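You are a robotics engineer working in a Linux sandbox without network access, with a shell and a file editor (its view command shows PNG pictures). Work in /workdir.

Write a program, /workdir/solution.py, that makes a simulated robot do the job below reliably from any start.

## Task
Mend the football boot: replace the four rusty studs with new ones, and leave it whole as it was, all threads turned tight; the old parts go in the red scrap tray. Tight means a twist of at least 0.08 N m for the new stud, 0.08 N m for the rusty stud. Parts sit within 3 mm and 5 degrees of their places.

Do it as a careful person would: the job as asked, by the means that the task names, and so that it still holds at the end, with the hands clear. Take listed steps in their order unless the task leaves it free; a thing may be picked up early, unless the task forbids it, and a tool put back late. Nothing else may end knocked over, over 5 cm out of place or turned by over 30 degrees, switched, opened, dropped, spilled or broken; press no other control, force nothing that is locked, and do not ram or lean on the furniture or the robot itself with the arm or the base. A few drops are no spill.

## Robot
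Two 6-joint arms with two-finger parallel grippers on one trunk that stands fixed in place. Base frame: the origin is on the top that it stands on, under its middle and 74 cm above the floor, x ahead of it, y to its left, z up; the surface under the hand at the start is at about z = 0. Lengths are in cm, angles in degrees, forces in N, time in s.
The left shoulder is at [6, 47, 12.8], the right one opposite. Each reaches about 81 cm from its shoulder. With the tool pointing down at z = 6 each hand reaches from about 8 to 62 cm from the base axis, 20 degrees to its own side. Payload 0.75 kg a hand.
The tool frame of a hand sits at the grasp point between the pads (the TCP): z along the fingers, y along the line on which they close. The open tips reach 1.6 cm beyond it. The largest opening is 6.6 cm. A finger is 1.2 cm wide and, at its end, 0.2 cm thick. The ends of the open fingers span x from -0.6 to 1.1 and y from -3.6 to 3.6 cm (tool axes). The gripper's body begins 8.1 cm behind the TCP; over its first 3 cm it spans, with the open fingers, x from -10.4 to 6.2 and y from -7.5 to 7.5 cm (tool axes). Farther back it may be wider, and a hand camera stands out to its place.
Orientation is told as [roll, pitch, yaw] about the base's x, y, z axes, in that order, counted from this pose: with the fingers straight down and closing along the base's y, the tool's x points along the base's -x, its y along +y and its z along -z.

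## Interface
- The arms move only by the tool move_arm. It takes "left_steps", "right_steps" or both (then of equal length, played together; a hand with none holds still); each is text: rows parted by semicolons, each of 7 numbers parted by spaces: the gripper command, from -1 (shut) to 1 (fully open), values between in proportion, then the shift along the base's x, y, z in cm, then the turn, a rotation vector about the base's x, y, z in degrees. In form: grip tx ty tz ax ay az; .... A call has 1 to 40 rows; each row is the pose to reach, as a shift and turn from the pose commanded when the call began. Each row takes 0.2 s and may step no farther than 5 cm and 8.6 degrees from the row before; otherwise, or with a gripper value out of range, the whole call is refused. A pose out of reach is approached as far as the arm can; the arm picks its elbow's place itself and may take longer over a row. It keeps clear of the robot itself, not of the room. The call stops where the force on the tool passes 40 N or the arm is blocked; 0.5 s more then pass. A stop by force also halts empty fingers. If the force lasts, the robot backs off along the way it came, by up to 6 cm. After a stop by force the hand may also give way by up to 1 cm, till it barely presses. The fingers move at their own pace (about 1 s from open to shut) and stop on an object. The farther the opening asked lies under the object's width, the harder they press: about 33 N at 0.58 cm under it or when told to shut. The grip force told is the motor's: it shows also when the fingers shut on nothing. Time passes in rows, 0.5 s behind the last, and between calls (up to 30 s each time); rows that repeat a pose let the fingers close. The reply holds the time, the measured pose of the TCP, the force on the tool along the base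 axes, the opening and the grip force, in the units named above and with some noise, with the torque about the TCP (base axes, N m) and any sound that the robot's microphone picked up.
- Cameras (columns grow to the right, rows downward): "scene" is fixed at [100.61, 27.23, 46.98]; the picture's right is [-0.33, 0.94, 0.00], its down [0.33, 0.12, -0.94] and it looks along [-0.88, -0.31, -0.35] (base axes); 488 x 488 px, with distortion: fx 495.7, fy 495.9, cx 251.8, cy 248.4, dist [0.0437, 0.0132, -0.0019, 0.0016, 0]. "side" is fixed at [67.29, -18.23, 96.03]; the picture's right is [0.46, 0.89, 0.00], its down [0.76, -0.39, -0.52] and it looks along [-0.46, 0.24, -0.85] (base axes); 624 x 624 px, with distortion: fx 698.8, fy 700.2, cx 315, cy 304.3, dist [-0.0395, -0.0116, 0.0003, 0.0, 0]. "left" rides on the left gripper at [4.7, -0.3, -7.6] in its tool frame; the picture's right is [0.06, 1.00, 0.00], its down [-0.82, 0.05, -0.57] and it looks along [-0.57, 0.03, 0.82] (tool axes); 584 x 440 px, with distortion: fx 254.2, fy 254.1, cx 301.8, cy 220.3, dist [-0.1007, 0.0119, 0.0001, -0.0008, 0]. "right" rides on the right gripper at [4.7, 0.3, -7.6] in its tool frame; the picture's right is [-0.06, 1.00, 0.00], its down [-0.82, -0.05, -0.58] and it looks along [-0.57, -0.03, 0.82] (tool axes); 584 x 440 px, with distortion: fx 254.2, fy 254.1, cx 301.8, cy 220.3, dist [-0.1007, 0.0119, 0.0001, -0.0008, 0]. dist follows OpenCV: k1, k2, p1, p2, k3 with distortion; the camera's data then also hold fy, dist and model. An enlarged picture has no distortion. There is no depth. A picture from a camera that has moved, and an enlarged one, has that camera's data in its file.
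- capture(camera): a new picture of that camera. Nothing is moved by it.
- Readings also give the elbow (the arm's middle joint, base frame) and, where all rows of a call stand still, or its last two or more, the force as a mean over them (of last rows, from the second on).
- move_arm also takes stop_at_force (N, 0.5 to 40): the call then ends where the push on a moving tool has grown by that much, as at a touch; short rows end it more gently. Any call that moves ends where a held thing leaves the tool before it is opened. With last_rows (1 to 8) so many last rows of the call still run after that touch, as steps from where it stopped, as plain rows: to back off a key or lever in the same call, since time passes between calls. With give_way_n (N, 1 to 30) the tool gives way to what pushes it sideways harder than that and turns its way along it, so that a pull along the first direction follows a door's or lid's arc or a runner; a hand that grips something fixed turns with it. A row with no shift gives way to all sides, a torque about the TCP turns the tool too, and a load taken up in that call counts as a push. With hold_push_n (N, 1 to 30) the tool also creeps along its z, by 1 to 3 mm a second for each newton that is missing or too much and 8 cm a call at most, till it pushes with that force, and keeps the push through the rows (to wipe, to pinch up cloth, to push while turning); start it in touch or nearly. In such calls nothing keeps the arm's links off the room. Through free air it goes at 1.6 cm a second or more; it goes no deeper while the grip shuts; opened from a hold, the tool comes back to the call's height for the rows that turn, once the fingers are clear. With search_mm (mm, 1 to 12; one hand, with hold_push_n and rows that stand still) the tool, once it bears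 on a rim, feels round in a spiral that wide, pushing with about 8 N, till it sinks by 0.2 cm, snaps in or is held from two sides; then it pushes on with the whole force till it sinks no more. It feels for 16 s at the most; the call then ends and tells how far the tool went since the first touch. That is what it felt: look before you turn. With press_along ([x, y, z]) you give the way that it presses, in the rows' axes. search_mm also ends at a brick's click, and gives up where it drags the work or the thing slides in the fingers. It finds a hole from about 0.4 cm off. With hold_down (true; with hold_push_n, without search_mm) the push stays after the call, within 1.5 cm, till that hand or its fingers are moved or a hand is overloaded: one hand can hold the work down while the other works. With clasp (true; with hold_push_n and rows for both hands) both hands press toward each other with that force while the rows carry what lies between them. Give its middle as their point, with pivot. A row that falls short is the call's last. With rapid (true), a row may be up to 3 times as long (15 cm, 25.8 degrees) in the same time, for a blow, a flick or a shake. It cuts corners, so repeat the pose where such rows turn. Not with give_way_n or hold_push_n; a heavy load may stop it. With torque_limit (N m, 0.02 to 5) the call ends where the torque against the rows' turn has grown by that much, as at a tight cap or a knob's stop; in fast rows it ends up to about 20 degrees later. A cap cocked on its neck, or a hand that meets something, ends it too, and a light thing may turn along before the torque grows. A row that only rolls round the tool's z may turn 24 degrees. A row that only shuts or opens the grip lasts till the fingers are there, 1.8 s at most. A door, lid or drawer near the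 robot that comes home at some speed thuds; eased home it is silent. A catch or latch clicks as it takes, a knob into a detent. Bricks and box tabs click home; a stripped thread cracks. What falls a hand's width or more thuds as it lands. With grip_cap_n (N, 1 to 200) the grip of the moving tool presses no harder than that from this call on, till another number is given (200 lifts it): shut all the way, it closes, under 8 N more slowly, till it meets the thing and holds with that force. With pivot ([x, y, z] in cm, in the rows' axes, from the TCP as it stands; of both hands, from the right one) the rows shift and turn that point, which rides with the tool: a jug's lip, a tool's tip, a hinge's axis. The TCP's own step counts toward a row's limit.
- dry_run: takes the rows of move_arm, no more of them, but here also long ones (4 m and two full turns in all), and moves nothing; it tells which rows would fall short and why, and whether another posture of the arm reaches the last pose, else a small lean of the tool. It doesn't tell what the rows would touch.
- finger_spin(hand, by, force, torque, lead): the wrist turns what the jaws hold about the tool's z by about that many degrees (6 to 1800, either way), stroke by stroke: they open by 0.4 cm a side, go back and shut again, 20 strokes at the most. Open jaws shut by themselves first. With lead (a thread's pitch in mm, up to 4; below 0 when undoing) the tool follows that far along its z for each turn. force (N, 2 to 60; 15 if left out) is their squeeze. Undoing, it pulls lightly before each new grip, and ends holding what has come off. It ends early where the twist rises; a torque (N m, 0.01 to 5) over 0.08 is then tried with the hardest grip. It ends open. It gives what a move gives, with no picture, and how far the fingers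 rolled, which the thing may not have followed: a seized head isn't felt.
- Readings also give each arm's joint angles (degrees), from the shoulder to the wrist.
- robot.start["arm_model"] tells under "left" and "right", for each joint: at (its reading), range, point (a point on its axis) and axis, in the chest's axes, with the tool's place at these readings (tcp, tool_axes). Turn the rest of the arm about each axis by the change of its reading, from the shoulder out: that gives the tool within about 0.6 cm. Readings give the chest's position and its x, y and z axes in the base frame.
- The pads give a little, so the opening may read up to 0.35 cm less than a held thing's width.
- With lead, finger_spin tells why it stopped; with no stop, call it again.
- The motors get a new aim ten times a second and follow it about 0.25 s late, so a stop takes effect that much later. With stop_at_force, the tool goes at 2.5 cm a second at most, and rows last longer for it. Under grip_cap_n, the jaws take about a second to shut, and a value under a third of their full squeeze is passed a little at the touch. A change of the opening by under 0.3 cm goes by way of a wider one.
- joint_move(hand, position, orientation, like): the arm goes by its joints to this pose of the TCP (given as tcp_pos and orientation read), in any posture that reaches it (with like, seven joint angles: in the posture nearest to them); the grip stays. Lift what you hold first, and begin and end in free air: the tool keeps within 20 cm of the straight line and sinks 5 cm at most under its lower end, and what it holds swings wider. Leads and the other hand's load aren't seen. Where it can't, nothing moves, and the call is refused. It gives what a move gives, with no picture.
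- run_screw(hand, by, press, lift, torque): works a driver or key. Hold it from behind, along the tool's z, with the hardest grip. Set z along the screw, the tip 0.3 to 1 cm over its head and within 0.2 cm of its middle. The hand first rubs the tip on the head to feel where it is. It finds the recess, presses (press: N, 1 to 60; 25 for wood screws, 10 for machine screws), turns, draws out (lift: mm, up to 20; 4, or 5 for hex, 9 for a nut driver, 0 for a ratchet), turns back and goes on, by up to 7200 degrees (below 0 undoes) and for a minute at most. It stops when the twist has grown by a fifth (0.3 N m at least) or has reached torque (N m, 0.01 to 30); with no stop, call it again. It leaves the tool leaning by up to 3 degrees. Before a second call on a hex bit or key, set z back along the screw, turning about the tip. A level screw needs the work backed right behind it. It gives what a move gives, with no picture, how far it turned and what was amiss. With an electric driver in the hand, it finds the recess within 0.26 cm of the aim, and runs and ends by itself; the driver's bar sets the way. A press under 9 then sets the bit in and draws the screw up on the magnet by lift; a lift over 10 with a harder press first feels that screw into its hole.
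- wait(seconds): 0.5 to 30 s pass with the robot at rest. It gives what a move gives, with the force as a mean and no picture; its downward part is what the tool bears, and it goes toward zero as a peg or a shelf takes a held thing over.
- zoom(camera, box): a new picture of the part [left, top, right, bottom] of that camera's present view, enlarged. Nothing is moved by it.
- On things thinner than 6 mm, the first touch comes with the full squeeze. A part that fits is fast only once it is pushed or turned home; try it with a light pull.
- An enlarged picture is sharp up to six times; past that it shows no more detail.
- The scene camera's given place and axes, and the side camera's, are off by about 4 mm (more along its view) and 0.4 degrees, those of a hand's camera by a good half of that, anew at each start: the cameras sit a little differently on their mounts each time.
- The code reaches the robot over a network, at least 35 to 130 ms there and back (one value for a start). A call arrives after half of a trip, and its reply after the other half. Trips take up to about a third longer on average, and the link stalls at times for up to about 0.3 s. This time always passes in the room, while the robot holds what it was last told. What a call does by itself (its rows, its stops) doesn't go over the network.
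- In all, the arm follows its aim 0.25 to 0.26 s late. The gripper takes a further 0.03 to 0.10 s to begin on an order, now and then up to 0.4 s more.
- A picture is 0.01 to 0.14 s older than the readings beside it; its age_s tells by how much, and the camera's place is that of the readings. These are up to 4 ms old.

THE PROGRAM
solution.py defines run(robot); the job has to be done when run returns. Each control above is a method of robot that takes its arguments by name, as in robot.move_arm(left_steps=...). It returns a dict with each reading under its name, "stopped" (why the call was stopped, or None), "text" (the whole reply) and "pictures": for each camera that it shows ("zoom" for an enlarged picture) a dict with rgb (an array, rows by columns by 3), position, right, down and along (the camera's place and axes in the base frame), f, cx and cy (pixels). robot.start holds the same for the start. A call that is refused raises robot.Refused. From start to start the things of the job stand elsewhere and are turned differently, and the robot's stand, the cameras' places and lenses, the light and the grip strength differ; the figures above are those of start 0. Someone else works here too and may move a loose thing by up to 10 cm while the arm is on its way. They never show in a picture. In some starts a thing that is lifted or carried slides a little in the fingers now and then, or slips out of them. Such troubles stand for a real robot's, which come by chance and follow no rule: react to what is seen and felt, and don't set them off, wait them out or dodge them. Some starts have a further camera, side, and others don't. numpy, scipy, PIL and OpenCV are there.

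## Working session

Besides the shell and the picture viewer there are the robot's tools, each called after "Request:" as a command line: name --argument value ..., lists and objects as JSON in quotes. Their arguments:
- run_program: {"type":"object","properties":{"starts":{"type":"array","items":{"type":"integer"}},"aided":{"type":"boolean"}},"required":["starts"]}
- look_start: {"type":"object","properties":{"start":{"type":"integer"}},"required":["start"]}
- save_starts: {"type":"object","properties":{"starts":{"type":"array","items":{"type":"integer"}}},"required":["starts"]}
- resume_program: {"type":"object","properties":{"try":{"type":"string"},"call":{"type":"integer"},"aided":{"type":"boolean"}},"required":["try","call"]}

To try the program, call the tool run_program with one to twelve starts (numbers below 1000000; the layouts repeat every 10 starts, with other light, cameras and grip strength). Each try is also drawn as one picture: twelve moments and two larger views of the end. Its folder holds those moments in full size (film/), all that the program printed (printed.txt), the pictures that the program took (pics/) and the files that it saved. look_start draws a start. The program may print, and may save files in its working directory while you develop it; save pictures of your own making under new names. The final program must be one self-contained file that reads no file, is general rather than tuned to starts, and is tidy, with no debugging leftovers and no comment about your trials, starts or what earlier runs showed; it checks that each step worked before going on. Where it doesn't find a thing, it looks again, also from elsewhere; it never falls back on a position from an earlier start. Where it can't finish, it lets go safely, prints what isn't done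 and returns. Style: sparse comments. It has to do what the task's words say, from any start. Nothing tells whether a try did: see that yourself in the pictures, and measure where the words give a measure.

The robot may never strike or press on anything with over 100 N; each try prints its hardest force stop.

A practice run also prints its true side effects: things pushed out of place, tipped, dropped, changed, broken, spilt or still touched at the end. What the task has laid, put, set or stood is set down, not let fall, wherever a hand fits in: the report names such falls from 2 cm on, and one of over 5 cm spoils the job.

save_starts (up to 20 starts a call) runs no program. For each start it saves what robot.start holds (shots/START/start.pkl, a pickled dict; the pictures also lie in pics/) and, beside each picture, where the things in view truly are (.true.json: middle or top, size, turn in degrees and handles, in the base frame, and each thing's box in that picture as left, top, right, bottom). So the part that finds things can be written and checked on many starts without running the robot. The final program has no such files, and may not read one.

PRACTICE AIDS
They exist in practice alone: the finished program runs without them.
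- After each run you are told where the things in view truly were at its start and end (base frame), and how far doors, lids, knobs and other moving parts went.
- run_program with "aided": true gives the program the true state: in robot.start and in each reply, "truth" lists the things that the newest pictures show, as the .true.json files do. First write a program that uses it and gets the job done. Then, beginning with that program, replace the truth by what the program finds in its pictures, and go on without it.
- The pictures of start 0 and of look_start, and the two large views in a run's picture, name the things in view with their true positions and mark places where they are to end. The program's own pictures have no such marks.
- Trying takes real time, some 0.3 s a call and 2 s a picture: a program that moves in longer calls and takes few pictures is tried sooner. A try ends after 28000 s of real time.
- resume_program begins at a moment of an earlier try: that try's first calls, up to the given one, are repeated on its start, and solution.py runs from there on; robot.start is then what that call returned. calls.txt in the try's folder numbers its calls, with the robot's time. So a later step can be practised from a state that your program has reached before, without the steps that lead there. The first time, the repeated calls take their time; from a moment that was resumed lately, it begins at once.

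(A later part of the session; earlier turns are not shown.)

```bash
cd /workdir && sed -n 1391,1810p solution.py
```

```text
    def take_hold(self, arm, index, sense, rise):
        """Shuts the fingers on the collar of a stud in its seat, with the wrist wound back for a stroke."""
        for attempt in range(5):
            roll = -sense * arm.chain.sign[5] * STROKE / 2
            q = np.r_[self.over_seat(arm, index, rise + self.trim[arm])[0][:5], roll]
            arm.grip(OPENING)
            if np.linalg.norm(arm.pose(q)[0] - arm.p) > 0.8:
                arm.travel(np.r_[self.over_seat(arm, index, 2.5)[0][:5], roll], self.boxes(index))
            arm.go(q)
            arm.settle(q)
            arm.rest()
            arm.grip(0)
            if COLLAR_GAP[0] < arm.gap < COLLAR_GAP[1]:
                return
            if 1 < arm.gap < 2.3:
                self.trim[arm] = np.clip(self.trim[arm] + (0.2 if arm.gap > COLLAR_GAP[1] else -0.2), -0.6, 0.6)
            if attempt % 2 or not 1 < arm.gap < 2.3:
                self.release(arm)
                self.locate_seat(arm, index)
        raise Trouble('the fingers do not find the collar')

    def lift_out(self, arm, index):
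        self.states[index], arm.load = 'empty', Load(self.states[index], 0)
        arm.go(np.r_[self.over_seat(arm, index, 3.5)[0][:5], arm.q[5]])
        self.check_hold(arm)

    def unscrew(self, arm, index):
        """Turns a rusty stud until it comes away in the fingers."""
        for _ in range(9):
            self.take_hold(arm, index, -1, min(0.06 * self.strokes[index], 0.25))
            arm.roll(-STROKE)
            self.strokes[index] += 1
            if self.strokes[index] > 3 and not self.resists_pull(arm):
                self.check_hold(arm)
                return self.lift_out(arm, index)
            arm.rest()
        raise Trouble('the rusty stud does not come free')

    def tighten(self, arm, index):
        """Turns a new stud home until the wrist feels well over the twist asked for."""
        for _ in range(11):
            self.take_hold(arm, index, 1, max(0.25 - 0.06 * self.strokes[index], 0))
            stopped = arm.roll(STROKE - 30, 23.8 if self.strokes[index] < 5 else 10, torque_limit=TIGHT)
            if not stopped:
                self.strokes[index] += 1
            elif self.is_tight(arm):
                return self.release(arm)
        if not self.resists_pull(arm) and arm.gap > 0.4:
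            self.lift_out(arm, index)
        raise Trouble('the new stud does not come tight')

    def is_tight(self, arm):
        """Leans into the turn by small steps until the twist has twice been felt."""
        felt = 0
        while felt < 2 and COLLAR_GAP[0] < arm.gap < COLLAR_GAP[1] and arm.q[5] * arm.chain.sign[5] < STROKE / 2:
            arm.roll(2 if felt else 4)
            felt = felt + 1 if arm.twist > TIGHT else 0
        return felt == 2 and arm.gap > COLLAR_GAP[0]


HOPELESS = 99
FAULTS = Trouble, ValueError, IndexError, cv2.error


def pair(takes, leaves):
    """The cheapest way to take a stud and to leave it again without changing the grip."""
    pairs = [(takes[pitch], leaves[pitch]) for pitch in takes if pitch in leaves]
    return cheapest([(take.cost + leave.cost, take, leave) for take, leave in pairs])


def cheapest(pairs):
    return min(pairs, key=lambda item: item[0], default=(HOPELESS, None, None))


def anywhere(_):
    """The plan that any resting place suits."""
    return 0, None, None


class Job(Hands):
    """Decides what is to be done next, and what to do when a step fails."""

    def __init__(self, robot):
        super().__init__(robot)
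        self.surveyed, self.worn, self.searches = set(), set(), set()
        self.in_scrap, self.reviewed = [], False
        self.failures = collections.Counter()

    def nearest_first(self, point):
        return sorted(self.arms, key=lambda arm: np.linalg.norm(point[:2] - arm.chain.shoulder[:2]))

    def turner(self, index, preferred=None):
        arms = self.nearest_first(self.seat(index))
        return min(arms, key=lambda arm: self.over_seat(arm, index)[1] - 3 * (arm is preferred))

    def free_spots(self, arms, near):
        """Clear places on the table within easy reach of these arms."""
        x, y = grid(range(12, 51, 2), range(-40, 41, 2))
        points, boxes = np.c_[x, y, np.full(len(x), 0.9)], self.boxes()
        room = np.minimum(box_distance(points, boxes) + 4, box_distance(points + 10 * UP, boxes))
        reach = np.array([np.linalg.norm((points - arm.chain.shoulder)[:, :2], axis=1) for arm in arms])
        worth = np.minimum(room, 12) - 0.5 * np.maximum(np.abs(reach - 40) - 6, 0).max(0)
        worth = np.where((room > 7) & ~self.in_tray(points), worth - 0.05 * np.linalg.norm(points - near, axis=1), -99)
        for _ in range(4):
            spot = points[worth.argmax()]
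            worth[np.linalg.norm(points - spot, axis=1) < 6] = -99
            yield spot

    def wayside(self, kind, takes, plan, near, stud=None):
        """One of the grips `takes`, a way to leave the stud with it where `plan` can take it up, and that place."""
        arm = next(iter(takes.values())).arm
        spots = [spot for both in zip(self.free_spots(self.arms, near), self.free_spots([arm], near)) for spot in both]
        places = [Stud(kind, spot) for spot in spots]
        places += [Stud(kind, spot, axis_of(90, heading)) for spot in spots[:4] for heading in range(0, 360, 30)]
        least, best = HOPELESS, None
        for tried, place in enumerate(places, 1):
            cost, take, leave = pair(takes, self.ways(arm, place, stud))
            cost += plan(place)[0] + place.tilt / 30 if take else 0
            if cost < least:
                least, best = cost, (take, leave, place)
            if least < tried:
                break
        return best

    def leave_on_table(self, place, way):
        self.set_down(place, way)
        self.studs.append(place)

    def put_aside(self, arm, plan=anywhere):
        """Sets the stud in the fingers down on the table, where `plan` can take it up."""
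        held = {arm.load.pitch: Way(0, arm, arm.load.pitch, arm.R, OPENING)}
        choice = self.wayside(arm.load.kind, held, plan, arm.p)
        if choice is None:
            raise Trouble('there is no room to set the stud down')
        self.leave_on_table(choice[2], choice[1])

    def take(self, stud, plan):
        """Picks a stud up as `plan` wants it and returns the arm, or else does what brings that nearer."""
        _, way, _ = plan(stud)
        if way is None:
            self.relocate(stud, plan)
        elif stud.seen_by is not way.arm:
            self.inspect(way.arm, stud)
        else:
            self.pick(stud, way)
            return way.arm

    def relocate(self, stud, plan):
        """Moves a stud that cannot be used as it lies into a pose in which it can, or else just into the open."""
        for exact, arm in itertools.product((True, False), self.nearest_first(stud.centre)):
            takes = arm not in stud.hidden_from and self.ways(arm, stud if exact else Stud(None, stud.centre), stud)
            choice = takes and self.wayside(stud.kind, takes, plan if exact else anywhere, stud.centre, stud)
            if choice and stud.seen_by is not arm:
                return self.inspect(arm, stud)
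            if choice:
                take, leave, place = choice
                self.pick(stud, take, exact)
                return self.leave_on_table(place, leave._replace(opening=take.opening))
        stud.seen_by, stud.promise, stud.hidden_from = None, stud.promise - 1, set()
        raise Trouble(f'a {stud.kind} stud lies where the fingers cannot take it')

    def take_off_sole(self, stud):
        """Moves a stud from the sole to the table, unless it proves to be caught in a socket's thread."""
        distance, index = self.nearest_seat(stud.centre)
        stud.centre[2] += 0.4 * (distance < 1.3 and self.states[index] == 'empty')
        ways = [way for arm in self.arms for way in self.ways(arm, Stud(None, stud.centre)).values()]
        way = min(ways, key=lambda way: way.cost, default=None)
        if way is None:
            raise Trouble('it lies where the fingers cannot take it')
        self.use(way.arm)
        way.arm.grip(way.opening)
        way.arm.travel(holding(way.arm, stud.centre, DEPTH - 3.5, way.R), self.boxes())
        self.grasp(stud, way, exact=False)
        self.draw_off(way.arm)
        if way.arm.load:
            (self.to_tray if stud.kind == 'rusty' else self.put_aside)(way.arm)

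    def inspected(self, kind, count):
        """Up to so many loose studs whose pose is known; the table is searched again if some are missing."""
        found = self.inspect_known(kind, count)
        for arm in self.nearest_first(self.last_missed):
            if not found or (len(found) < count and (arm, count) not in self.searches):
                self.survey(arm)
                self.searches.add((arm, count))
                found = self.inspect_known(kind, count)
        if not found:
            self.sole_in_doubt = True
            raise Trouble(f'no loose {kind} stud is to be seen')
        return found

    def inspect_known(self, kind, count):
        found = []
        for stud in sorted((s for s in self.studs if s.kind == kind), key=lambda s: -s.promise - 9 * bool(s.seen_by)):
            place = stud.centre if kind == 'new' else 0.8 * stud.centre[:2] + 0.2 * self.tray[:2]
            for arm in self.nearest_first(place):
                if len(found) < count and stud in self.studs and not stud.seen_by:
                    with contextlib.suppress(OutOfReach):
                        self.inspect(arm, stud)
            found += [stud] if stud.seen_by else []
        return found[:count]

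    def tray_place(self, axis=UP):
        """A free place on the floor of the tray."""
        across, along = grid((0, -2.3, 2.3), (-1.4, 1.4, -4.2, 4.2))
        places = np.r_[self.tray[:2], 1.3] + np.c_[across, along, 0 * along] @ about(2, self.tray[2]).T
        room = [min([2.3] + [np.linalg.norm(place[:2] - other) for other in self.in_scrap]) for place in places]
        return Stud('rusty', places[np.argmax(room)], axis)

    def tray_ways(self, arm):
        ways = {}
        for axis in [UP] + [axis_of(90, self.tray[2] + heading) for heading in range(0, 360, 90)]:
            for pitch, way in self.ways(arm, self.tray_place(axis)).items():
                ways[pitch] = min(way, ways.get(pitch, way), key=lambda w: w.cost)
        return ways

    def scrap_plan(self):
        """Gives for a stud the cheapest pair of ways from where it lies into the tray."""
        leaves = {arm: self.tray_ways(arm) for arm in self.arms}
        return lambda stud: cheapest([pair(self.ways(arm, stud), leaves[arm]) for arm in self.arms if leaves[arm]])

    def tray_lookouts(self, arm):
        """Postures that show all of the tray from above, the best first."""
        heading, pitch, distance = grid(self.tray[2] + np.arange(0, 360, 15), (-10, 0, 10, 20), (26, 30, 35))
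        R = tool_frame(heading, pitch)
        middle = np.r_[self.tray[:2], 2]
        postures = arm.solve(middle - R @ arm.mount[0] - R @ unit([-0.13, 0, 1]) * distance[:, None], R)
        good = np.flatnonzero(arm.slack(postures) > 0)
        good = good[arm.clearance(postures[good], self.boxes()) > 2]
        outline = middle + block(*np.outer(np.r_[TRAY + 1, 0], (-1, 1)), 3) @ about(2, self.tray[2]).T
        cost = 0.005 * distance + 0.002 * np.abs(pitch + 8) + 0.0001 * np.abs(postures[:, 5] - arm.q[5])
        return postures[good[np.argsort(cost[good] - would_show(arm, postures[good], outline).mean(1))]]

    def look_at_tray(self, arm):
        """Brings the place of the tray, and of the studs in it, up to date."""
        for _ in range(3):
            for q in self.tray_lookouts(arm)[:1]:
                view, before = self.picture(arm, q), self.tray
                tray, share = fit_rectangle([view], 'tray', 2, TRAY, before)
                self.tray = tray if share > 0.75 else before
                if share > 0.75 and np.linalg.norm(tray[:2] - before[:2]) < 1.5:
                    self.in_scrap = spot_scrap(view, tray)
                    return
            self.take_stock([self.picture(arm, q) for q in self.lookouts(arm)])
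        raise Trouble('the tray is not where it was seen')

    def to_tray(self, arm):
        """Sets the stud in the fingers down in the tray, after a last look at where that stands."""
        if arm.load.pitch in self.tray_ways(arm):
            self.look_at_tray(arm)
        way = self.tray_ways(arm).get(arm.load.pitch)
        if way is None:
            return self.put_aside(arm, self.scrap_plan())
        place = self.tray_place()
        self.set_down(place, way)
        self.in_scrap.append(place.centre[:2])

    def count_tray(self):
        arm = self.nearest_first(self.tray)[0]
        self.use(arm)
        arm.grip(OPENING)
        self.look_at_tray(arm)

    def learn(self, arm):
        """Calibrate an arm."""
        self.calibrate(arm)

    def look_round(self, arm):
        """Look over the table."""
        self.survey(arm)
        self.surveyed.add(arm)

    def find_boot_again(self):
        """Find the boot."""
        arm = self.arms[self.setbacks % 2]
        self.use(arm)
        self.find_boot(arm)

    def find_tray(self):
        """Find the scrap tray."""
        for arm in self.arms:
            self.survey(arm)
        if self.tray is None:
            raise Trouble('the tray is not to be seen')

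    def remove(self, index):
        """Unscrew a rusty stud."""
        self.worn.add(index)
        arm = self.turner(index, self.nearest_first(self.tray)[0])
        arm.grip(OPENING)
        if self.locate_seat(arm, index) == 'empty':
            self.states[index] = 'empty'
        else:
            self.unscrew(arm, index)
            self.to_tray(arm)

    def unscrapped(self):
        return sum(self.states[index] != 'rusty' for index in self.worn) - len(self.in_scrap)

    def clear_sole(self):
        """Take a fallen stud off the sole."""
        fallen = spot_fallen(self.sole_views(self.nearest_first(self.last_missed)[0]), self.states)
        self.sole_in_doubt = bool(fallen)
        if fallen:
            self.take_off_sole(fallen[self.setbacks % len(fallen)])

    def scrap(self, _):
        """Bring a rusty stud to the tray."""
        if not any(stud.kind == 'rusty' for stud in self.studs):
            self.count_tray()
        if self.unscrapped() > 0:
            arm = self.take(self.inspected('rusty', 1)[0], self.scrap_plan())
            if arm:
                self.to_tray(arm)

    def fit(self, count):
        """Set a new stud into an empty socket."""
        empty = [index for index, state in enumerate(self.states) if state == 'empty']
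        studs = self.inspected('new', count)
        seats = [{arm: self.seat_ways(arm, index) for arm in self.arms} for index in empty]

        def plans(stud):
            takes = {arm: self.ways(arm, stud) for arm in self.arms}
            return [cheapest([pair(takes[arm], seat[arm]) for arm in self.arms]) for seat in seats]

        costs = np.array([[plan[0] for plan in plans(stud)] for stud in studs])
        shares = zip(*linear_sum_assignment(costs))
        row, column = max(shares, key=lambda cell: (studs[cell[0]].promise > 0, -costs[cell]))
        arm = self.take(studs[row], lambda stud: plans(stud)[column])
        if arm:
            self.insert(arm, empty[column])

    def finish(self, index):
        """Turn a new stud tight."""
        arm = self.turner(index)
        arm.grip(OPENING)
        if self.locate_seat(arm, index) == 'empty':
            self.states[index] = 'empty'
        else:
            self.tighten(arm, index)
        self.loose_seats.remove(index)

    def review(self):
        """Check the boot and the tray."""
        self.count_tray()
        seen = seat_states(self.sole_views(self.nearest_first(self.tray)[0]), self.boot)
        for index, state in enumerate(seen):
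            if state != 'new':
                self.states[index] = self.locate_seat(self.turner(index), index) or self.states[index]
        self.reviewed = not self.steps_at_hand()

    def steps_at_hand(self):
        rusty, empty = self.unscrapped(), self.states.count('empty')
        steps = [(self.clear_sole,)] * self.sole_in_doubt + [(self.scrap, rusty)] * (rusty > 0)
        steps += [(self.remove, index) for index, state in enumerate(self.states) if state == 'rusty']
        steps += [(self.finish, index) for index in self.loose_seats if self.states[index] == 'new']
        return steps + [(self.fit, empty)] * (empty > 0)

    def steps(self):
        """The steps still to be done, the most urgent first."""
        for arm in self.arms[::-1]:
            if arm.load:
                return [(self.empty_hand, arm)]
            if arm.white is None:
                return [(self.learn, arm)]
            if arm not in self.surveyed:
                return [(self.look_round, arm)]
        if self.boot_lost:
            return [(self.find_boot_again,)]
        if self.tray is None:
            return [(self.find_tray,)]
        return self.steps_at_hand() or [(self.review,)] * (not self.reviewed)

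    def empty_hand(self, arm):
        """Set down the stud in the fingers."""
        self.check_hold(arm)
        if self.nearest_seat(held_point(arm))[0] < 2.5:
            self.draw_off(arm)
        if arm.load:
            self.put_aside(arm)

    def free_fingers(self):
        """Opens fingers that a failed step has left shut on nothing, or on a stud that needs no holding."""
        for arm in self.arms:
            if arm.load and arm.gap < 0.4:
                self.last_missed, self.sole_in_doubt, arm.load = arm.p, True, None
            if arm.gap_asked == 0 and not arm.load:
                self.release(arm)

    def work(self):
        for _ in range(110):
            step = min(self.steps(), key=lambda step: self.failures[step] // 4, default=None)
            if step is None or self.failures[step] == 8:
                break
            self.setbacks = self.failures[step]
            try:
                step[0](*step[1:])
            except FAULTS as trouble:
                print(f'{step[0].__doc__} Not yet: {trouble}.')
                self.failures[step] += 1
                with contextlib.suppress(*FAULTS):
                    self.free_fingers()

    def leave(self):
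        for arm in self.arms:
            with contextlib.suppress(*FAULTS):
                if arm.gap_asked == 0:
                    if arm.load:
                        arm.creep(-0.8, 45, 8.5)
                    self.release(arm)
                self.park(arm)


def run(robot):
    job = Job(robot)
    job.work()
    job.leave()
    undone = job.steps() + job.steps_at_hand()
    print('Not done: ' + ' '.join({step[0].__doc__: 0 for step in undone}) if undone else 'The boot is mended.')
```

```bash
cd /workdir && cp solution.py /tmp/solution_038.py && md5sum solution.py
```

```text
df578f15da9f8942a86caf970cbed382  solution.py
```

Request:
run_program --starts '[300,301,302,303,304,305,306,307,308,309]'

```text
start 300: the program ran to its end; ended at 1140 s after 798 calls; force stops 0; side effects: none; picture: runs/038_start300/film.png
truly, at the start (base frame, cm): new stud middle [20.9, 24.9, 1.1], turned 39.0 degrees; new stud middle [34.4, 9.8, 15.1], turned -90.0 degrees; new stud middle [38.3, 25.2, 1.1], turned -61.0 degrees; new stud middle [37.7, 16.6, 1.1], turned -144.0 degrees; new stud middle [29.0, -8.2, 15.1], turned -90.0 degrees; new stud middle [40.6, 32.3, 1.1], turned 68.0 degrees; rusty stud middle [29.8, 9.8, 14.9], turned -90.0 degrees; rusty stud middle [28.8, -2.6, 14.9], turned -90.0 degrees; rusty stud middle [35.5, -2.6, 14.9], turned -90.0 degrees; rusty stud middle [34.9, -8.2, 14.9], turned -90.0 degrees; scrap top [29.2, -26.3, 0.4], turned -83.0 degrees; football boot middle [32.0, -0.7, 7.3], turned -90.0 degrees; stud board middle [31.0, 27.8, 0.9], turned -90.0 degrees; red scrap tray middle [29.2, -26.3, 1.2], turned -83.0 degrees
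truly, at the end (base frame, cm): new stud middle [28.8, -2.6, 15.1], turned -85.0 degrees; new stud middle [34.4, 9.8, 15.1], turned -90.0 degrees; new stud middle [35.5, -2.6, 15.1], turned -82.0 degrees; new stud middle [34.9, -8.2, 15.1], turned -144.0 degrees; new stud middle [29.0, -8.2, 15.1], turned -90.0 degrees; new stud middle [29.8, 9.8, 15.1], turned -33.0 degrees; rusty stud middle [29.5, -27.5, 1.3], turned -106.0 degrees; rusty stud middle [29.0, -24.8, 1.3], turned 11.0 degrees; rusty stud middle [29.7, -30.3, 1.3], turned -15.0 degrees; rusty stud middle [28.9, -22.0, 1.3], turned 178.0 degrees; scrap top [29.3, -26.2, 0.4], turned -83.0 degrees; stud board middle [31.0, 27.8, 0.9], turned -90.0 degrees; red scrap tray middle [29.3, -26.2, 1.2], turned -83.0 degrees
The boot is mended.

start 301: the program ran to its end; ended at 1170 s after 878 calls; force stops 0; side effects: none; picture: runs/038_start301/film.png
truly, at the start (base frame, cm): new stud middle [49.1, 12.7, 1.1], turned 155.0 degrees; new stud middle [39.4, 14.8, 15.1], turned -90.0 degrees; new stud middle [46.8, 36.3, 1.1], turned -33.0 degrees; new stud middle [49.7, 19.1, 1.1], turned 111.0 degrees; new stud middle [34.0, -3.2, 15.1], turned -90.0 degrees; new stud middle [41.9, 32.5, 2.0], turned -160.0 degrees; rusty stud middle [34.8, 14.8, 14.9], turned -90.0 degrees; rusty stud middle [33.8, 2.4, 14.9], turned -90.0 degrees; rusty stud middle [40.5, 2.4, 14.9], turned -90.0 degrees; rusty stud middle [39.9, -3.2, 14.9], turned -90.0 degrees; scrap top [40.2, -26.4, 0.4], turned -78.0 degrees; football boot middle [37.0, 4.3, 7.3], turned -90.0 degrees; stud board middle [36.0, 32.8, 0.9], turned -90.0 degrees; red scrap tray middle [40.2, -26.4, 1.2], turned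 -78.0 degrees
truly, at the end (base frame, cm): new stud middle [39.7, -3.3, 15.1], turned 109.0 degrees; new stud middle [39.3, 14.7, 15.1], turned -91.0 degrees; new stud middle [33.7, 2.4, 15.1], turned 175.0 degrees; new stud middle [40.4, 2.3, 15.1], turned 128.0 degrees; new stud middle [33.8, -3.2, 15.1], turned -91.0 degrees; new stud middle [34.7, 14.8, 15.1], turned 61.0 degrees; rusty stud middle [40.8, -27.9, 1.3], turned -115.0 degrees; rusty stud middle [39.9, -24.9, 1.3], turned -107.0 degrees; rusty stud middle [41.1, -30.4, 1.3], turned -30.0 degrees; rusty stud middle [39.4, -22.3, 1.3], turned -179.0 degrees; scrap top [40.3, -26.3, 0.4], turned -78.0 degrees; stud board middle [36.0, 32.8, 0.9], turned -90.0 degrees; red scrap tray middle [40.3, -26.3, 1.2], turned -78.0 degrees
The boot is mended.

start 302: the program ran to its end; ended at 1107 s after 829 calls; force stops 0; side effects: none; picture: runs/038_start302/film.png
truly, at the start (base frame, cm): new stud middle [39.2, 30.2, 1.1], turned -96.0 degrees; new stud middle [34.3, 9.8, 15.1], turned -90.0 degrees; new stud middle [44.8, 3.6, 1.1], turned 135.0 degrees; new stud middle [43.1, 24.1, 1.1], turned 146.0 degrees; new stud middle [29.0, -8.2, 15.1], turned -90.0 degrees; new stud middle [35.2, 39.8, 1.1], turned -97.0 degrees; rusty stud middle [29.7, 9.8, 14.9], turned -90.0 degrees; rusty stud middle [28.8, -2.6, 14.9], turned -90.0 degrees; rusty stud middle [35.5, -2.6, 14.9], turned -90.0 degrees; rusty stud middle [34.9, -8.2, 14.9], turned -90.0 degrees; scrap top [28.7, -24.5, 0.4], turned -89.0 degrees; football boot middle [32.0, -0.7, 7.3], turned -90.0 degrees; red scrap tray middle [28.7, -24.5, 1.2], turned -89.0 degrees; stud board middle [31.0, 27.8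, 0.9], turned -90.0 degrees
truly, at the end (base frame, cm): new stud middle [28.8, -2.6, 15.1], turned 95.0 degrees; new stud middle [34.3, 9.8, 15.1], turned -90.0 degrees; new stud middle [34.9, -8.2, 15.1], turned 86.0 degrees; new stud middle [29.7, 9.8, 15.1], turned 38.0 degrees; new stud middle [29.0, -8.2, 15.1], turned -90.0 degrees; new stud middle [35.5, -2.6, 15.1], turned 95.0 degrees; rusty stud middle [28.8, -25.6, 1.3], turned -46.0 degrees; rusty stud middle [29.0, -22.8, 1.3], turned 176.0 degrees; rusty stud middle [29.0, -28.4, 1.3], turned -17.0 degrees; rusty stud middle [28.8, -20.1, 1.3], turned -31.0 degrees; scrap top [28.9, -24.3, 0.4], turned -89.0 degrees; stud board middle [31.0, 27.8, 0.9], turned -90.0 degrees; red scrap tray middle [28.9, -24.3, 1.2], turned -89.0 degrees
The boot is mended.

start 303: the program ran to its end; ended at 1114 s after 841 calls; force stops 0; side effects: none; picture: runs/038_start303/film.png
truly, at the start (base frame, cm): new stud middle [39.2, 40.7, 1.1], turned -119.0 degrees; new stud middle [34.4, 9.8, 15.1], turned -90.0 degrees; new stud middle [35.5, 17.2, 1.1], turned 30.0 degrees; new stud middle [39.0, 18.4, 1.1], turned -176.0 degrees; new stud middle [29.0, -8.2, 15.1], turned -90.0 degrees; new stud middle [44.3, -6.2, 1.1], turned -15.0 degrees; rusty stud middle [29.8, 9.8, 14.9], turned -90.0 degrees; rusty stud middle [28.8, -2.6, 14.9], turned -90.0 degrees; rusty stud middle [35.5, -2.6, 14.9], turned -90.0 degrees; rusty stud middle [34.9, -8.2, 14.9], turned -90.0 degrees; scrap top [28.4, -26.9, 0.4], turned -79.0 degrees; football boot middle [32.0, -0.7, 7.3], turned -90.0 degrees; stud board middle [31.0, 27.8, 0.9], turned -90.0 degrees; red scrap tray middle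 [28.4, -26.9, 1.2], turned -79.0 degrees
truly, at the end (base frame, cm): new stud middle [29.8, 9.8, 15.1], turned 117.0 degrees; new stud middle [34.4, 9.8, 15.1], turned -90.0 degrees; new stud middle [35.5, -2.6, 15.1], turned -34.0 degrees; new stud middle [28.8, -2.6, 15.1], turned 149.0 degrees; new stud middle [29.0, -8.2, 15.1], turned -90.0 degrees; new stud middle [34.9, -8.2, 15.1], turned -63.0 degrees; rusty stud middle [28.8, -28.3, 1.3], turned -124.0 degrees; rusty stud middle [28.2, -25.4, 1.3], turned 12.0 degrees; rusty stud middle [29.4, -30.9, 1.3], turned -2.0 degrees; rusty stud middle [27.7, -22.4, 1.3], turned 178.0 degrees; scrap top [28.5, -26.9, 0.4], turned -79.0 degrees; stud board middle [31.0, 27.8, 0.9], turned -90.0 degrees; red scrap tray middle [28.5, -26.9, 1.2], turned -79.0 degrees
The boot is mended.

start 304: the program ran to its end; ended at 1328 s after 1019 calls; force stops 0; side effects: none; picture: runs/038_start304/film.png
truly, at the start (base frame, cm): new stud middle [43.9, 28.6, 1.1], turned 97.0 degrees; new stud middle [39.3, 14.8, 15.1], turned -90.0 degrees; new stud middle [42.7, 19.5, 0.9], turned -151.0 degrees; new stud middle [26.4, 28.6, 0.9], turned 91.0 degrees; new stud middle [34.0, -3.2, 15.1], turned -90.0 degrees; new stud middle [48.5, 24.6, 1.1], turned -2.0 degrees; rusty stud middle [34.7, 14.8, 14.9], turned -90.0 degrees; rusty stud middle [33.8, 2.4, 14.9], turned -90.0 degrees; rusty stud middle [40.5, 2.4, 14.9], turned -90.0 degrees; rusty stud middle [39.9, -3.2, 14.9], turned -90.0 degrees; scrap top [39.9, -25.2, 0.4], turned -87.0 degrees; football boot middle [37.0, 4.3, 7.3], turned -90.0 degrees; red scrap tray middle [39.9, -25.2, 1.2], turned -87.0 degrees; stud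 board middle [36.0, 32.8, 0.9], turned -90.0 degrees
truly, at the end (base frame, cm): new stud middle [40.5, 2.4, 15.1], turned 119.0 degrees; new stud middle [39.3, 14.8, 15.1], turned -90.0 degrees; new stud middle [39.9, -3.2, 15.1], turned 41.0 degrees; new stud middle [34.7, 14.8, 15.1], turned -2.0 degrees; new stud middle [34.0, -3.2, 15.1], turned -90.0 degrees; new stud middle [33.8, 2.4, 15.1], turned 175.0 degrees; rusty stud middle [40.0, -27.0, 1.3], turned -112.0 degrees; rusty stud middle [39.8, -23.8, 1.3], turned -106.0 degrees; rusty stud middle [40.0, -29.3, 1.3], turned -44.0 degrees; rusty stud middle [39.6, -20.9, 1.3], turned 166.0 degrees; scrap top [40.1, -25.2, 0.4], turned -87.0 degrees; stud board middle [36.0, 32.8, 0.9], turned -90.0 degrees; red scrap tray middle [40.1, -25.2, 1.2], turned -87.0 degrees
The boot is mended.

start 305: the program ran to its end; ended at 1144 s after 847 calls; force stops 0; side effects: none; picture: runs/038_start305/film.png
truly, at the start (base frame, cm): new stud middle [37.0, 41.4, 1.1], turned -39.0 degrees; new stud middle [34.4, 9.8, 15.1], turned -90.0 degrees; new stud middle [18.7, 33.1, 1.1], turned 178.0 degrees; new stud middle [50.0, 26.2, 0.9], turned 169.0 degrees; new stud middle [29.0, -8.2, 15.1], turned -90.0 degrees; new stud middle [43.5, 5.3, 1.1], turned -18.0 degrees; rusty stud middle [29.8, 9.8, 14.9], turned -90.0 degrees; rusty stud middle [28.8, -2.6, 14.9], turned -90.0 degrees; rusty stud middle [35.5, -2.6, 14.9], turned -90.0 degrees; rusty stud middle [34.9, -8.2, 14.9], turned -90.0 degrees; scrap top [35.5, -29.8, 0.4], turned -97.0 degrees; football boot middle [32.0, -0.7, 7.3], turned -90.0 degrees; stud board middle [41.0, 29.2, 0.9], turned -95.0 degrees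; red scrap tray middle [35.5, -29.8, 1.2], turned -97.0 degrees
truly, at the end (base frame, cm): new stud middle [29.7, 9.8, 15.1], turned -161.0 degrees; new stud middle [34.3, 9.8, 15.1], turned -90.0 degrees; new stud middle [28.8, -2.6, 15.1], turned -95.0 degrees; new stud middle [34.9, -8.2, 15.1], turned -125.0 degrees; new stud middle [29.0, -8.2, 15.1], turned -90.0 degrees; new stud middle [35.5, -2.6, 15.1], turned -49.0 degrees; rusty stud middle [35.4, -31.2, 1.3], turned -139.0 degrees; rusty stud middle [35.9, -28.2, 1.3], turned -79.0 degrees; rusty stud middle [35.1, -33.8, 1.3], turned -17.0 degrees; rusty stud middle [36.2, -25.7, 1.3], turned 163.0 degrees; scrap top [35.6, -29.7, 0.4], turned -97.0 degrees; red scrap tray middle [35.6, -29.7, 1.2], turned -97.0 degrees; stud board middle [41.0, 29.2, 0.9], turned -95.0 degrees
The boot is mended.

start 306: the program ran to its end; ended at 1115 s after 849 calls; force stops 0; side effects: none; picture: runs/038_start306/film.png
truly, at the start (base frame, cm): new stud middle [36.9, 33.8, 2.0], turned 151.0 degrees; new stud middle [34.4, 9.8, 15.1], turned -90.0 degrees; new stud middle [41.5, 22.9, 1.1], turned 146.0 degrees; new stud middle [43.1, 12.8, 1.1], turned 65.0 degrees; new stud middle [29.0, -8.2, 15.1], turned -90.0 degrees; new stud middle [41.9, 4.8, 1.1], turned -105.0 degrees; rusty stud middle [29.8, 9.8, 14.9], turned -90.0 degrees; rusty stud middle [28.8, -2.6, 14.9], turned -90.0 degrees; rusty stud middle [35.5, -2.6, 14.9], turned -90.0 degrees; rusty stud middle [34.9, -8.2, 14.9], turned -90.0 degrees; scrap top [29.8, -32.1, 0.4], turned -85.0 degrees; football boot middle [32.0, -0.7, 7.3], turned -90.0 degrees; stud board middle [31.0, 27.8, 0.9], turned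 -90.0 degrees; red scrap tray middle [29.8, -32.1, 1.2], turned -85.0 degrees
truly, at the end (base frame, cm): new stud middle [29.8, 9.8, 15.1], turned 14.0 degrees; new stud middle [34.4, 9.8, 15.1], turned -90.0 degrees; new stud middle [28.8, -2.6, 15.1], turned -2.0 degrees; new stud middle [35.5, -2.6, 15.1], turned 122.0 degrees; new stud middle [29.0, -8.2, 15.1], turned -90.0 degrees; new stud middle [34.9, -8.2, 15.1], turned -137.0 degrees; rusty stud middle [30.5, -33.6, 1.3], turned -135.0 degrees; rusty stud middle [30.1, -30.9, 1.3], turned -77.0 degrees; rusty stud middle [30.9, -36.3, 1.3], turned -16.0 degrees; rusty stud middle [30.0, -28.2, 1.3], turned 164.0 degrees; scrap top [30.1, -32.3, 0.4], turned -85.0 degrees; red scrap tray middle [30.1, -32.3, 1.2], turned -85.0 degrees; stud board middle [31.0, 27.8, 0.9], turned -90.0 degrees
The boot is mended.

start 307: the program ran to its end; ended at 1056 s after 791 calls; force stops 0; side effects: none; picture: runs/038_start307/film.png
truly, at the start (base frame, cm): new stud middle [42.9, 35.4, 1.1], turned 155.0 degrees; new stud middle [34.3, 9.8, 15.1], turned -90.0 degrees; new stud middle [35.2, 41.8, 1.1], turned -53.0 degrees; new stud middle [40.5, 16.9, 1.1], turned 142.0 degrees; new stud middle [29.0, -8.2, 15.1], turned -90.0 degrees; new stud middle [45.4, 8.7, 1.1], turned 70.0 degrees; rusty stud middle [29.7, 9.8, 14.9], turned -90.0 degrees; rusty stud middle [28.8, -2.6, 14.9], turned -90.0 degrees; rusty stud middle [35.5, -2.6, 14.9], turned -90.0 degrees; rusty stud middle [34.9, -8.2, 14.9], turned -90.0 degrees; scrap top [32.0, -33.3, 0.4], turned -112.0 degrees; football boot middle [32.0, -0.7, 7.3], turned -90.0 degrees; stud board middle [31.0, 27.8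, 0.9], turned -90.0 degrees; red scrap tray middle [32.0, -33.3, 1.2], turned -112.0 degrees
truly, at the end (base frame, cm): new stud middle [29.7, 9.8, 15.1], turned 29.0 degrees; new stud middle [34.3, 9.8, 15.1], turned -90.0 degrees; new stud middle [28.8, -2.6, 15.1], turned 139.0 degrees; new stud middle [34.9, -8.2, 15.1], turned 161.0 degrees; new stud middle [29.0, -8.2, 15.1], turned -90.0 degrees; new stud middle [35.5, -2.6, 15.1], turned 38.0 degrees; rusty stud middle [31.5, -34.6, 1.3], turned -138.0 degrees; rusty stud middle [32.5, -32.1, 1.3], turned -76.0 degrees; rusty stud middle [30.4, -37.2, 1.3], turned -46.0 degrees; rusty stud middle [33.6, -29.5, 1.3], turned -45.0 degrees; scrap top [32.1, -33.2, 0.4], turned -112.0 degrees; red scrap tray middle [32.1, -33.2, 1.2], turned -112.0 degrees; stud board middle [31.0, 27.8, 0.9], turned -90.0 degrees
The boot is mended.

start 308: the program ran to its end; ended at 1096 s after 823 calls; force stops 0; side effects: none; picture: runs/038_start308/film.png
truly, at the start (base frame, cm): new stud middle [44.5, 25.3, 1.1], turned 13.0 degrees; new stud middle [34.3, 9.8, 15.1], turned -90.0 degrees; new stud middle [39.7, 34.8, 1.1], turned 142.0 degrees; new stud middle [40.6, 28.6, 0.9], turned 97.0 degrees; new stud middle [29.0, -8.2, 15.1], turned -90.0 degrees; new stud middle [39.0, 23.1, 0.9], turned -85.0 degrees; rusty stud middle [29.7, 9.8, 14.9], turned -90.0 degrees; rusty stud middle [28.8, -2.6, 14.9], turned -90.0 degrees; rusty stud middle [35.5, -2.6, 14.9], turned -90.0 degrees; rusty stud middle [34.9, -8.2, 14.9], turned -90.0 degrees; scrap top [35.1, -28.3, 0.4], turned -70.0 degrees; football boot middle [32.0, -0.7, 7.3], turned -90.0 degrees; stud board middle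 [31.0, 27.8, 0.9], turned -90.0 degrees; red scrap tray middle [35.1, -28.3, 1.2], turned -70.0 degrees
truly, at the end (base frame, cm): new stud middle [34.9, -8.2, 15.1], turned 38.0 degrees; new stud middle [34.3, 9.8, 15.1], turned -90.0 degrees; new stud middle [28.8, -2.6, 15.1], turned -12.0 degrees; new stud middle [35.5, -2.6, 15.1], turned 87.0 degrees; new stud middle [29.0, -8.2, 15.1], turned -90.0 degrees; new stud middle [29.7, 9.8, 15.1], turned 42.0 degrees; rusty stud middle [36.1, -29.7, 1.3], turned -136.0 degrees; rusty stud middle [34.8, -27.6, 1.2], turned -51.0 degrees; rusty stud middle [36.9, -32.3, 1.3], turned -1.0 degrees; rusty stud middle [34.0, -24.4, 1.3], turned -179.0 degrees; scrap top [35.4, -28.4, 0.4], turned -70.0 degrees; red scrap tray middle [35.4, -28.4, 1.2], turned -70.0 degrees; stud board middle [31.0, 27.8, 0.9], turned -90.0 degrees
The boot is mended.

start 309: the program ran to its end; ended at 1149 s after 849 calls; force stops 0; side effects: none; picture: runs/038_start309/film.png
truly, at the start (base frame, cm): new stud middle [41.8, 13.3, 1.1], turned -18.0 degrees; new stud middle [34.3, 9.8, 15.1], turned -90.0 degrees; new stud middle [40.2, 36.8, 1.1], turned -66.0 degrees; new stud middle [42.7, 24.6, 1.1], turned 176.0 degrees; new stud middle [29.0, -8.2, 15.1], turned -90.0 degrees; new stud middle [20.2, 24.5, 1.1], turned -167.0 degrees; rusty stud middle [29.7, 9.8, 14.9], turned -90.0 degrees; rusty stud middle [28.8, -2.6, 14.9], turned -90.0 degrees; rusty stud middle [35.5, -2.6, 14.9], turned -90.0 degrees; rusty stud middle [34.9, -8.2, 14.9], turned -90.0 degrees; scrap top [36.2, -24.4, 0.4], turned -89.0 degrees; football boot middle [32.0, -0.7, 7.3], turned -90.0 degrees; red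 scrap tray middle [36.2, -24.4, 1.2], turned -89.0 degrees; stud board middle [31.0, 27.8, 0.9], turned -90.0 degrees
truly, at the end (base frame, cm): new stud middle [34.9, -8.2, 15.1], turned -19.0 degrees; new stud middle [34.3, 9.8, 15.1], turned -90.0 degrees; new stud middle [35.5, -2.6, 15.1], turned -49.0 degrees; new stud middle [29.7, 9.8, 15.1], turned 49.0 degrees; new stud middle [29.0, -8.2, 15.1], turned -90.0 degrees; new stud middle [28.8, -2.6, 15.1], turned 87.0 degrees; rusty stud middle [36.4, -25.7, 1.3], turned -105.0 degrees; rusty stud middle [36.3, -22.9, 1.3], turned -153.0 degrees; rusty stud middle [36.5, -28.4, 1.3], turned -16.0 degrees; rusty stud middle [36.3, -20.2, 1.3], turned -1.0 degrees; scrap top [36.3, -24.3, 0.4], turned -89.0 degrees; stud board middle [31.0, 27.8, 0.9], turned -90.0 degrees; red scrap tray middle [36.3, -24.3, 1.2], turned -89.0 degrees
The boot is mended.
```

View /workdir/runs/038_start304/film.png

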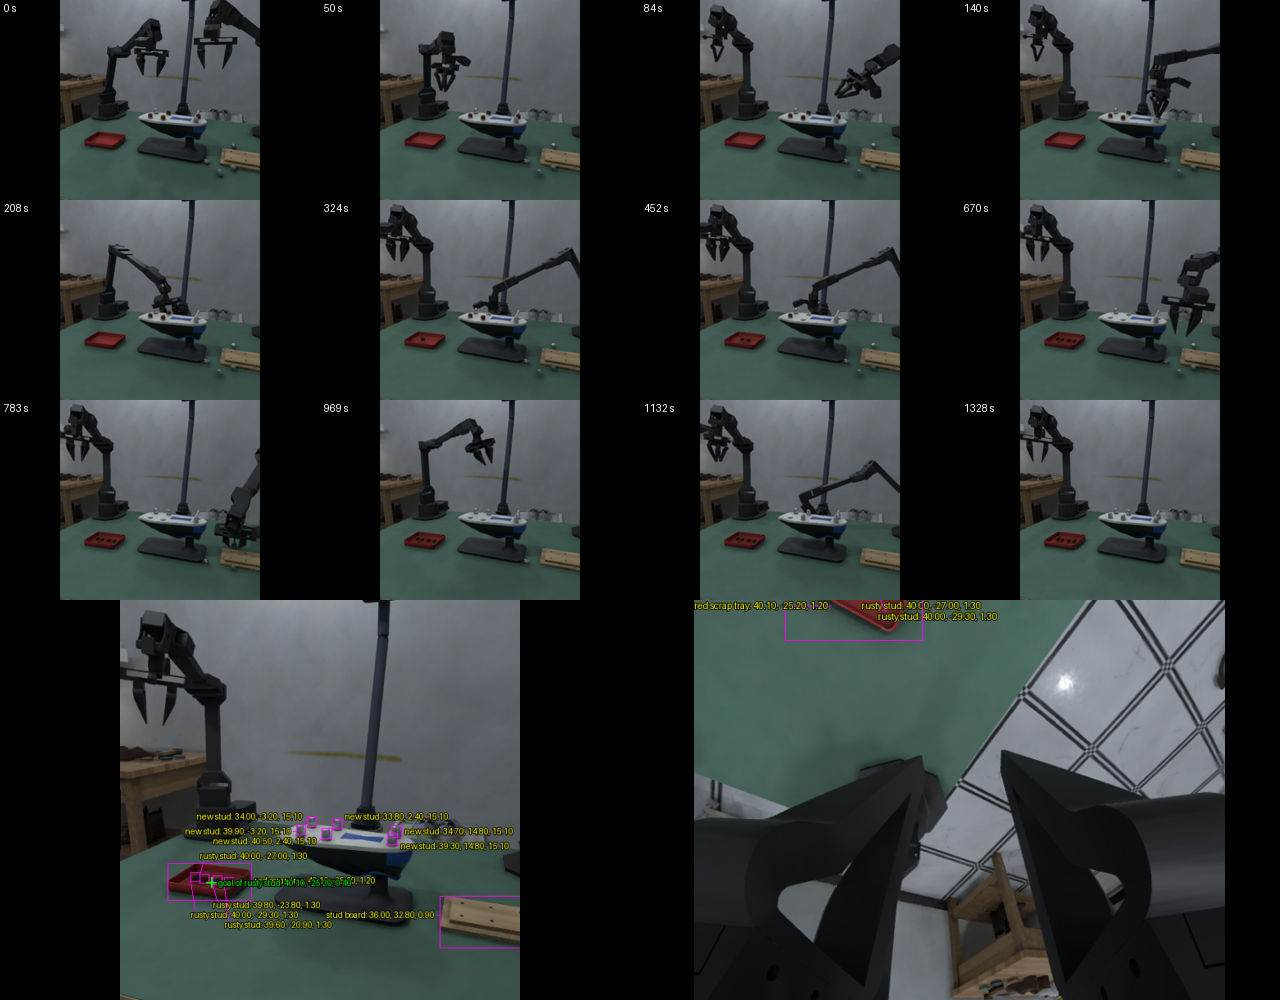

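```bash
cd /workdir && md5sum solution.py && ls runs/038_start304 && for s in 300 301 302 303 304 305 306 307 308 309; do echo "$s: $(cat runs/038_start$s/printed.txt | tr '\n' '|' | cut -c1-200)"; done; grep -n torque_limit runs/038_start304/calls.txt | head -3 | cut -c1-400; tail -5 runs/038_start304/calls.txt | cut -c1-300
```

```text
df578f15da9f8942a86caf970cbed382  solution.py
calls.txt
film
film.png
pics
printed.txt
solution.py
300: The boot is mended.|
301: The boot is mended.|
302: The boot is mended.|
303: The boot is mended.|
304: The boot is mended.|
305: The boot is mended.|
306: The boot is mended.|
307: The boot is mended.|
308: The boot is mended.|
309: The boot is mended.|
1013 1323.1 s capture
1014 1324.9 s joint_move
1015 1325.7 s joint_move
1016 1325.8 s capture
1017 1328.2 s joint_move
```

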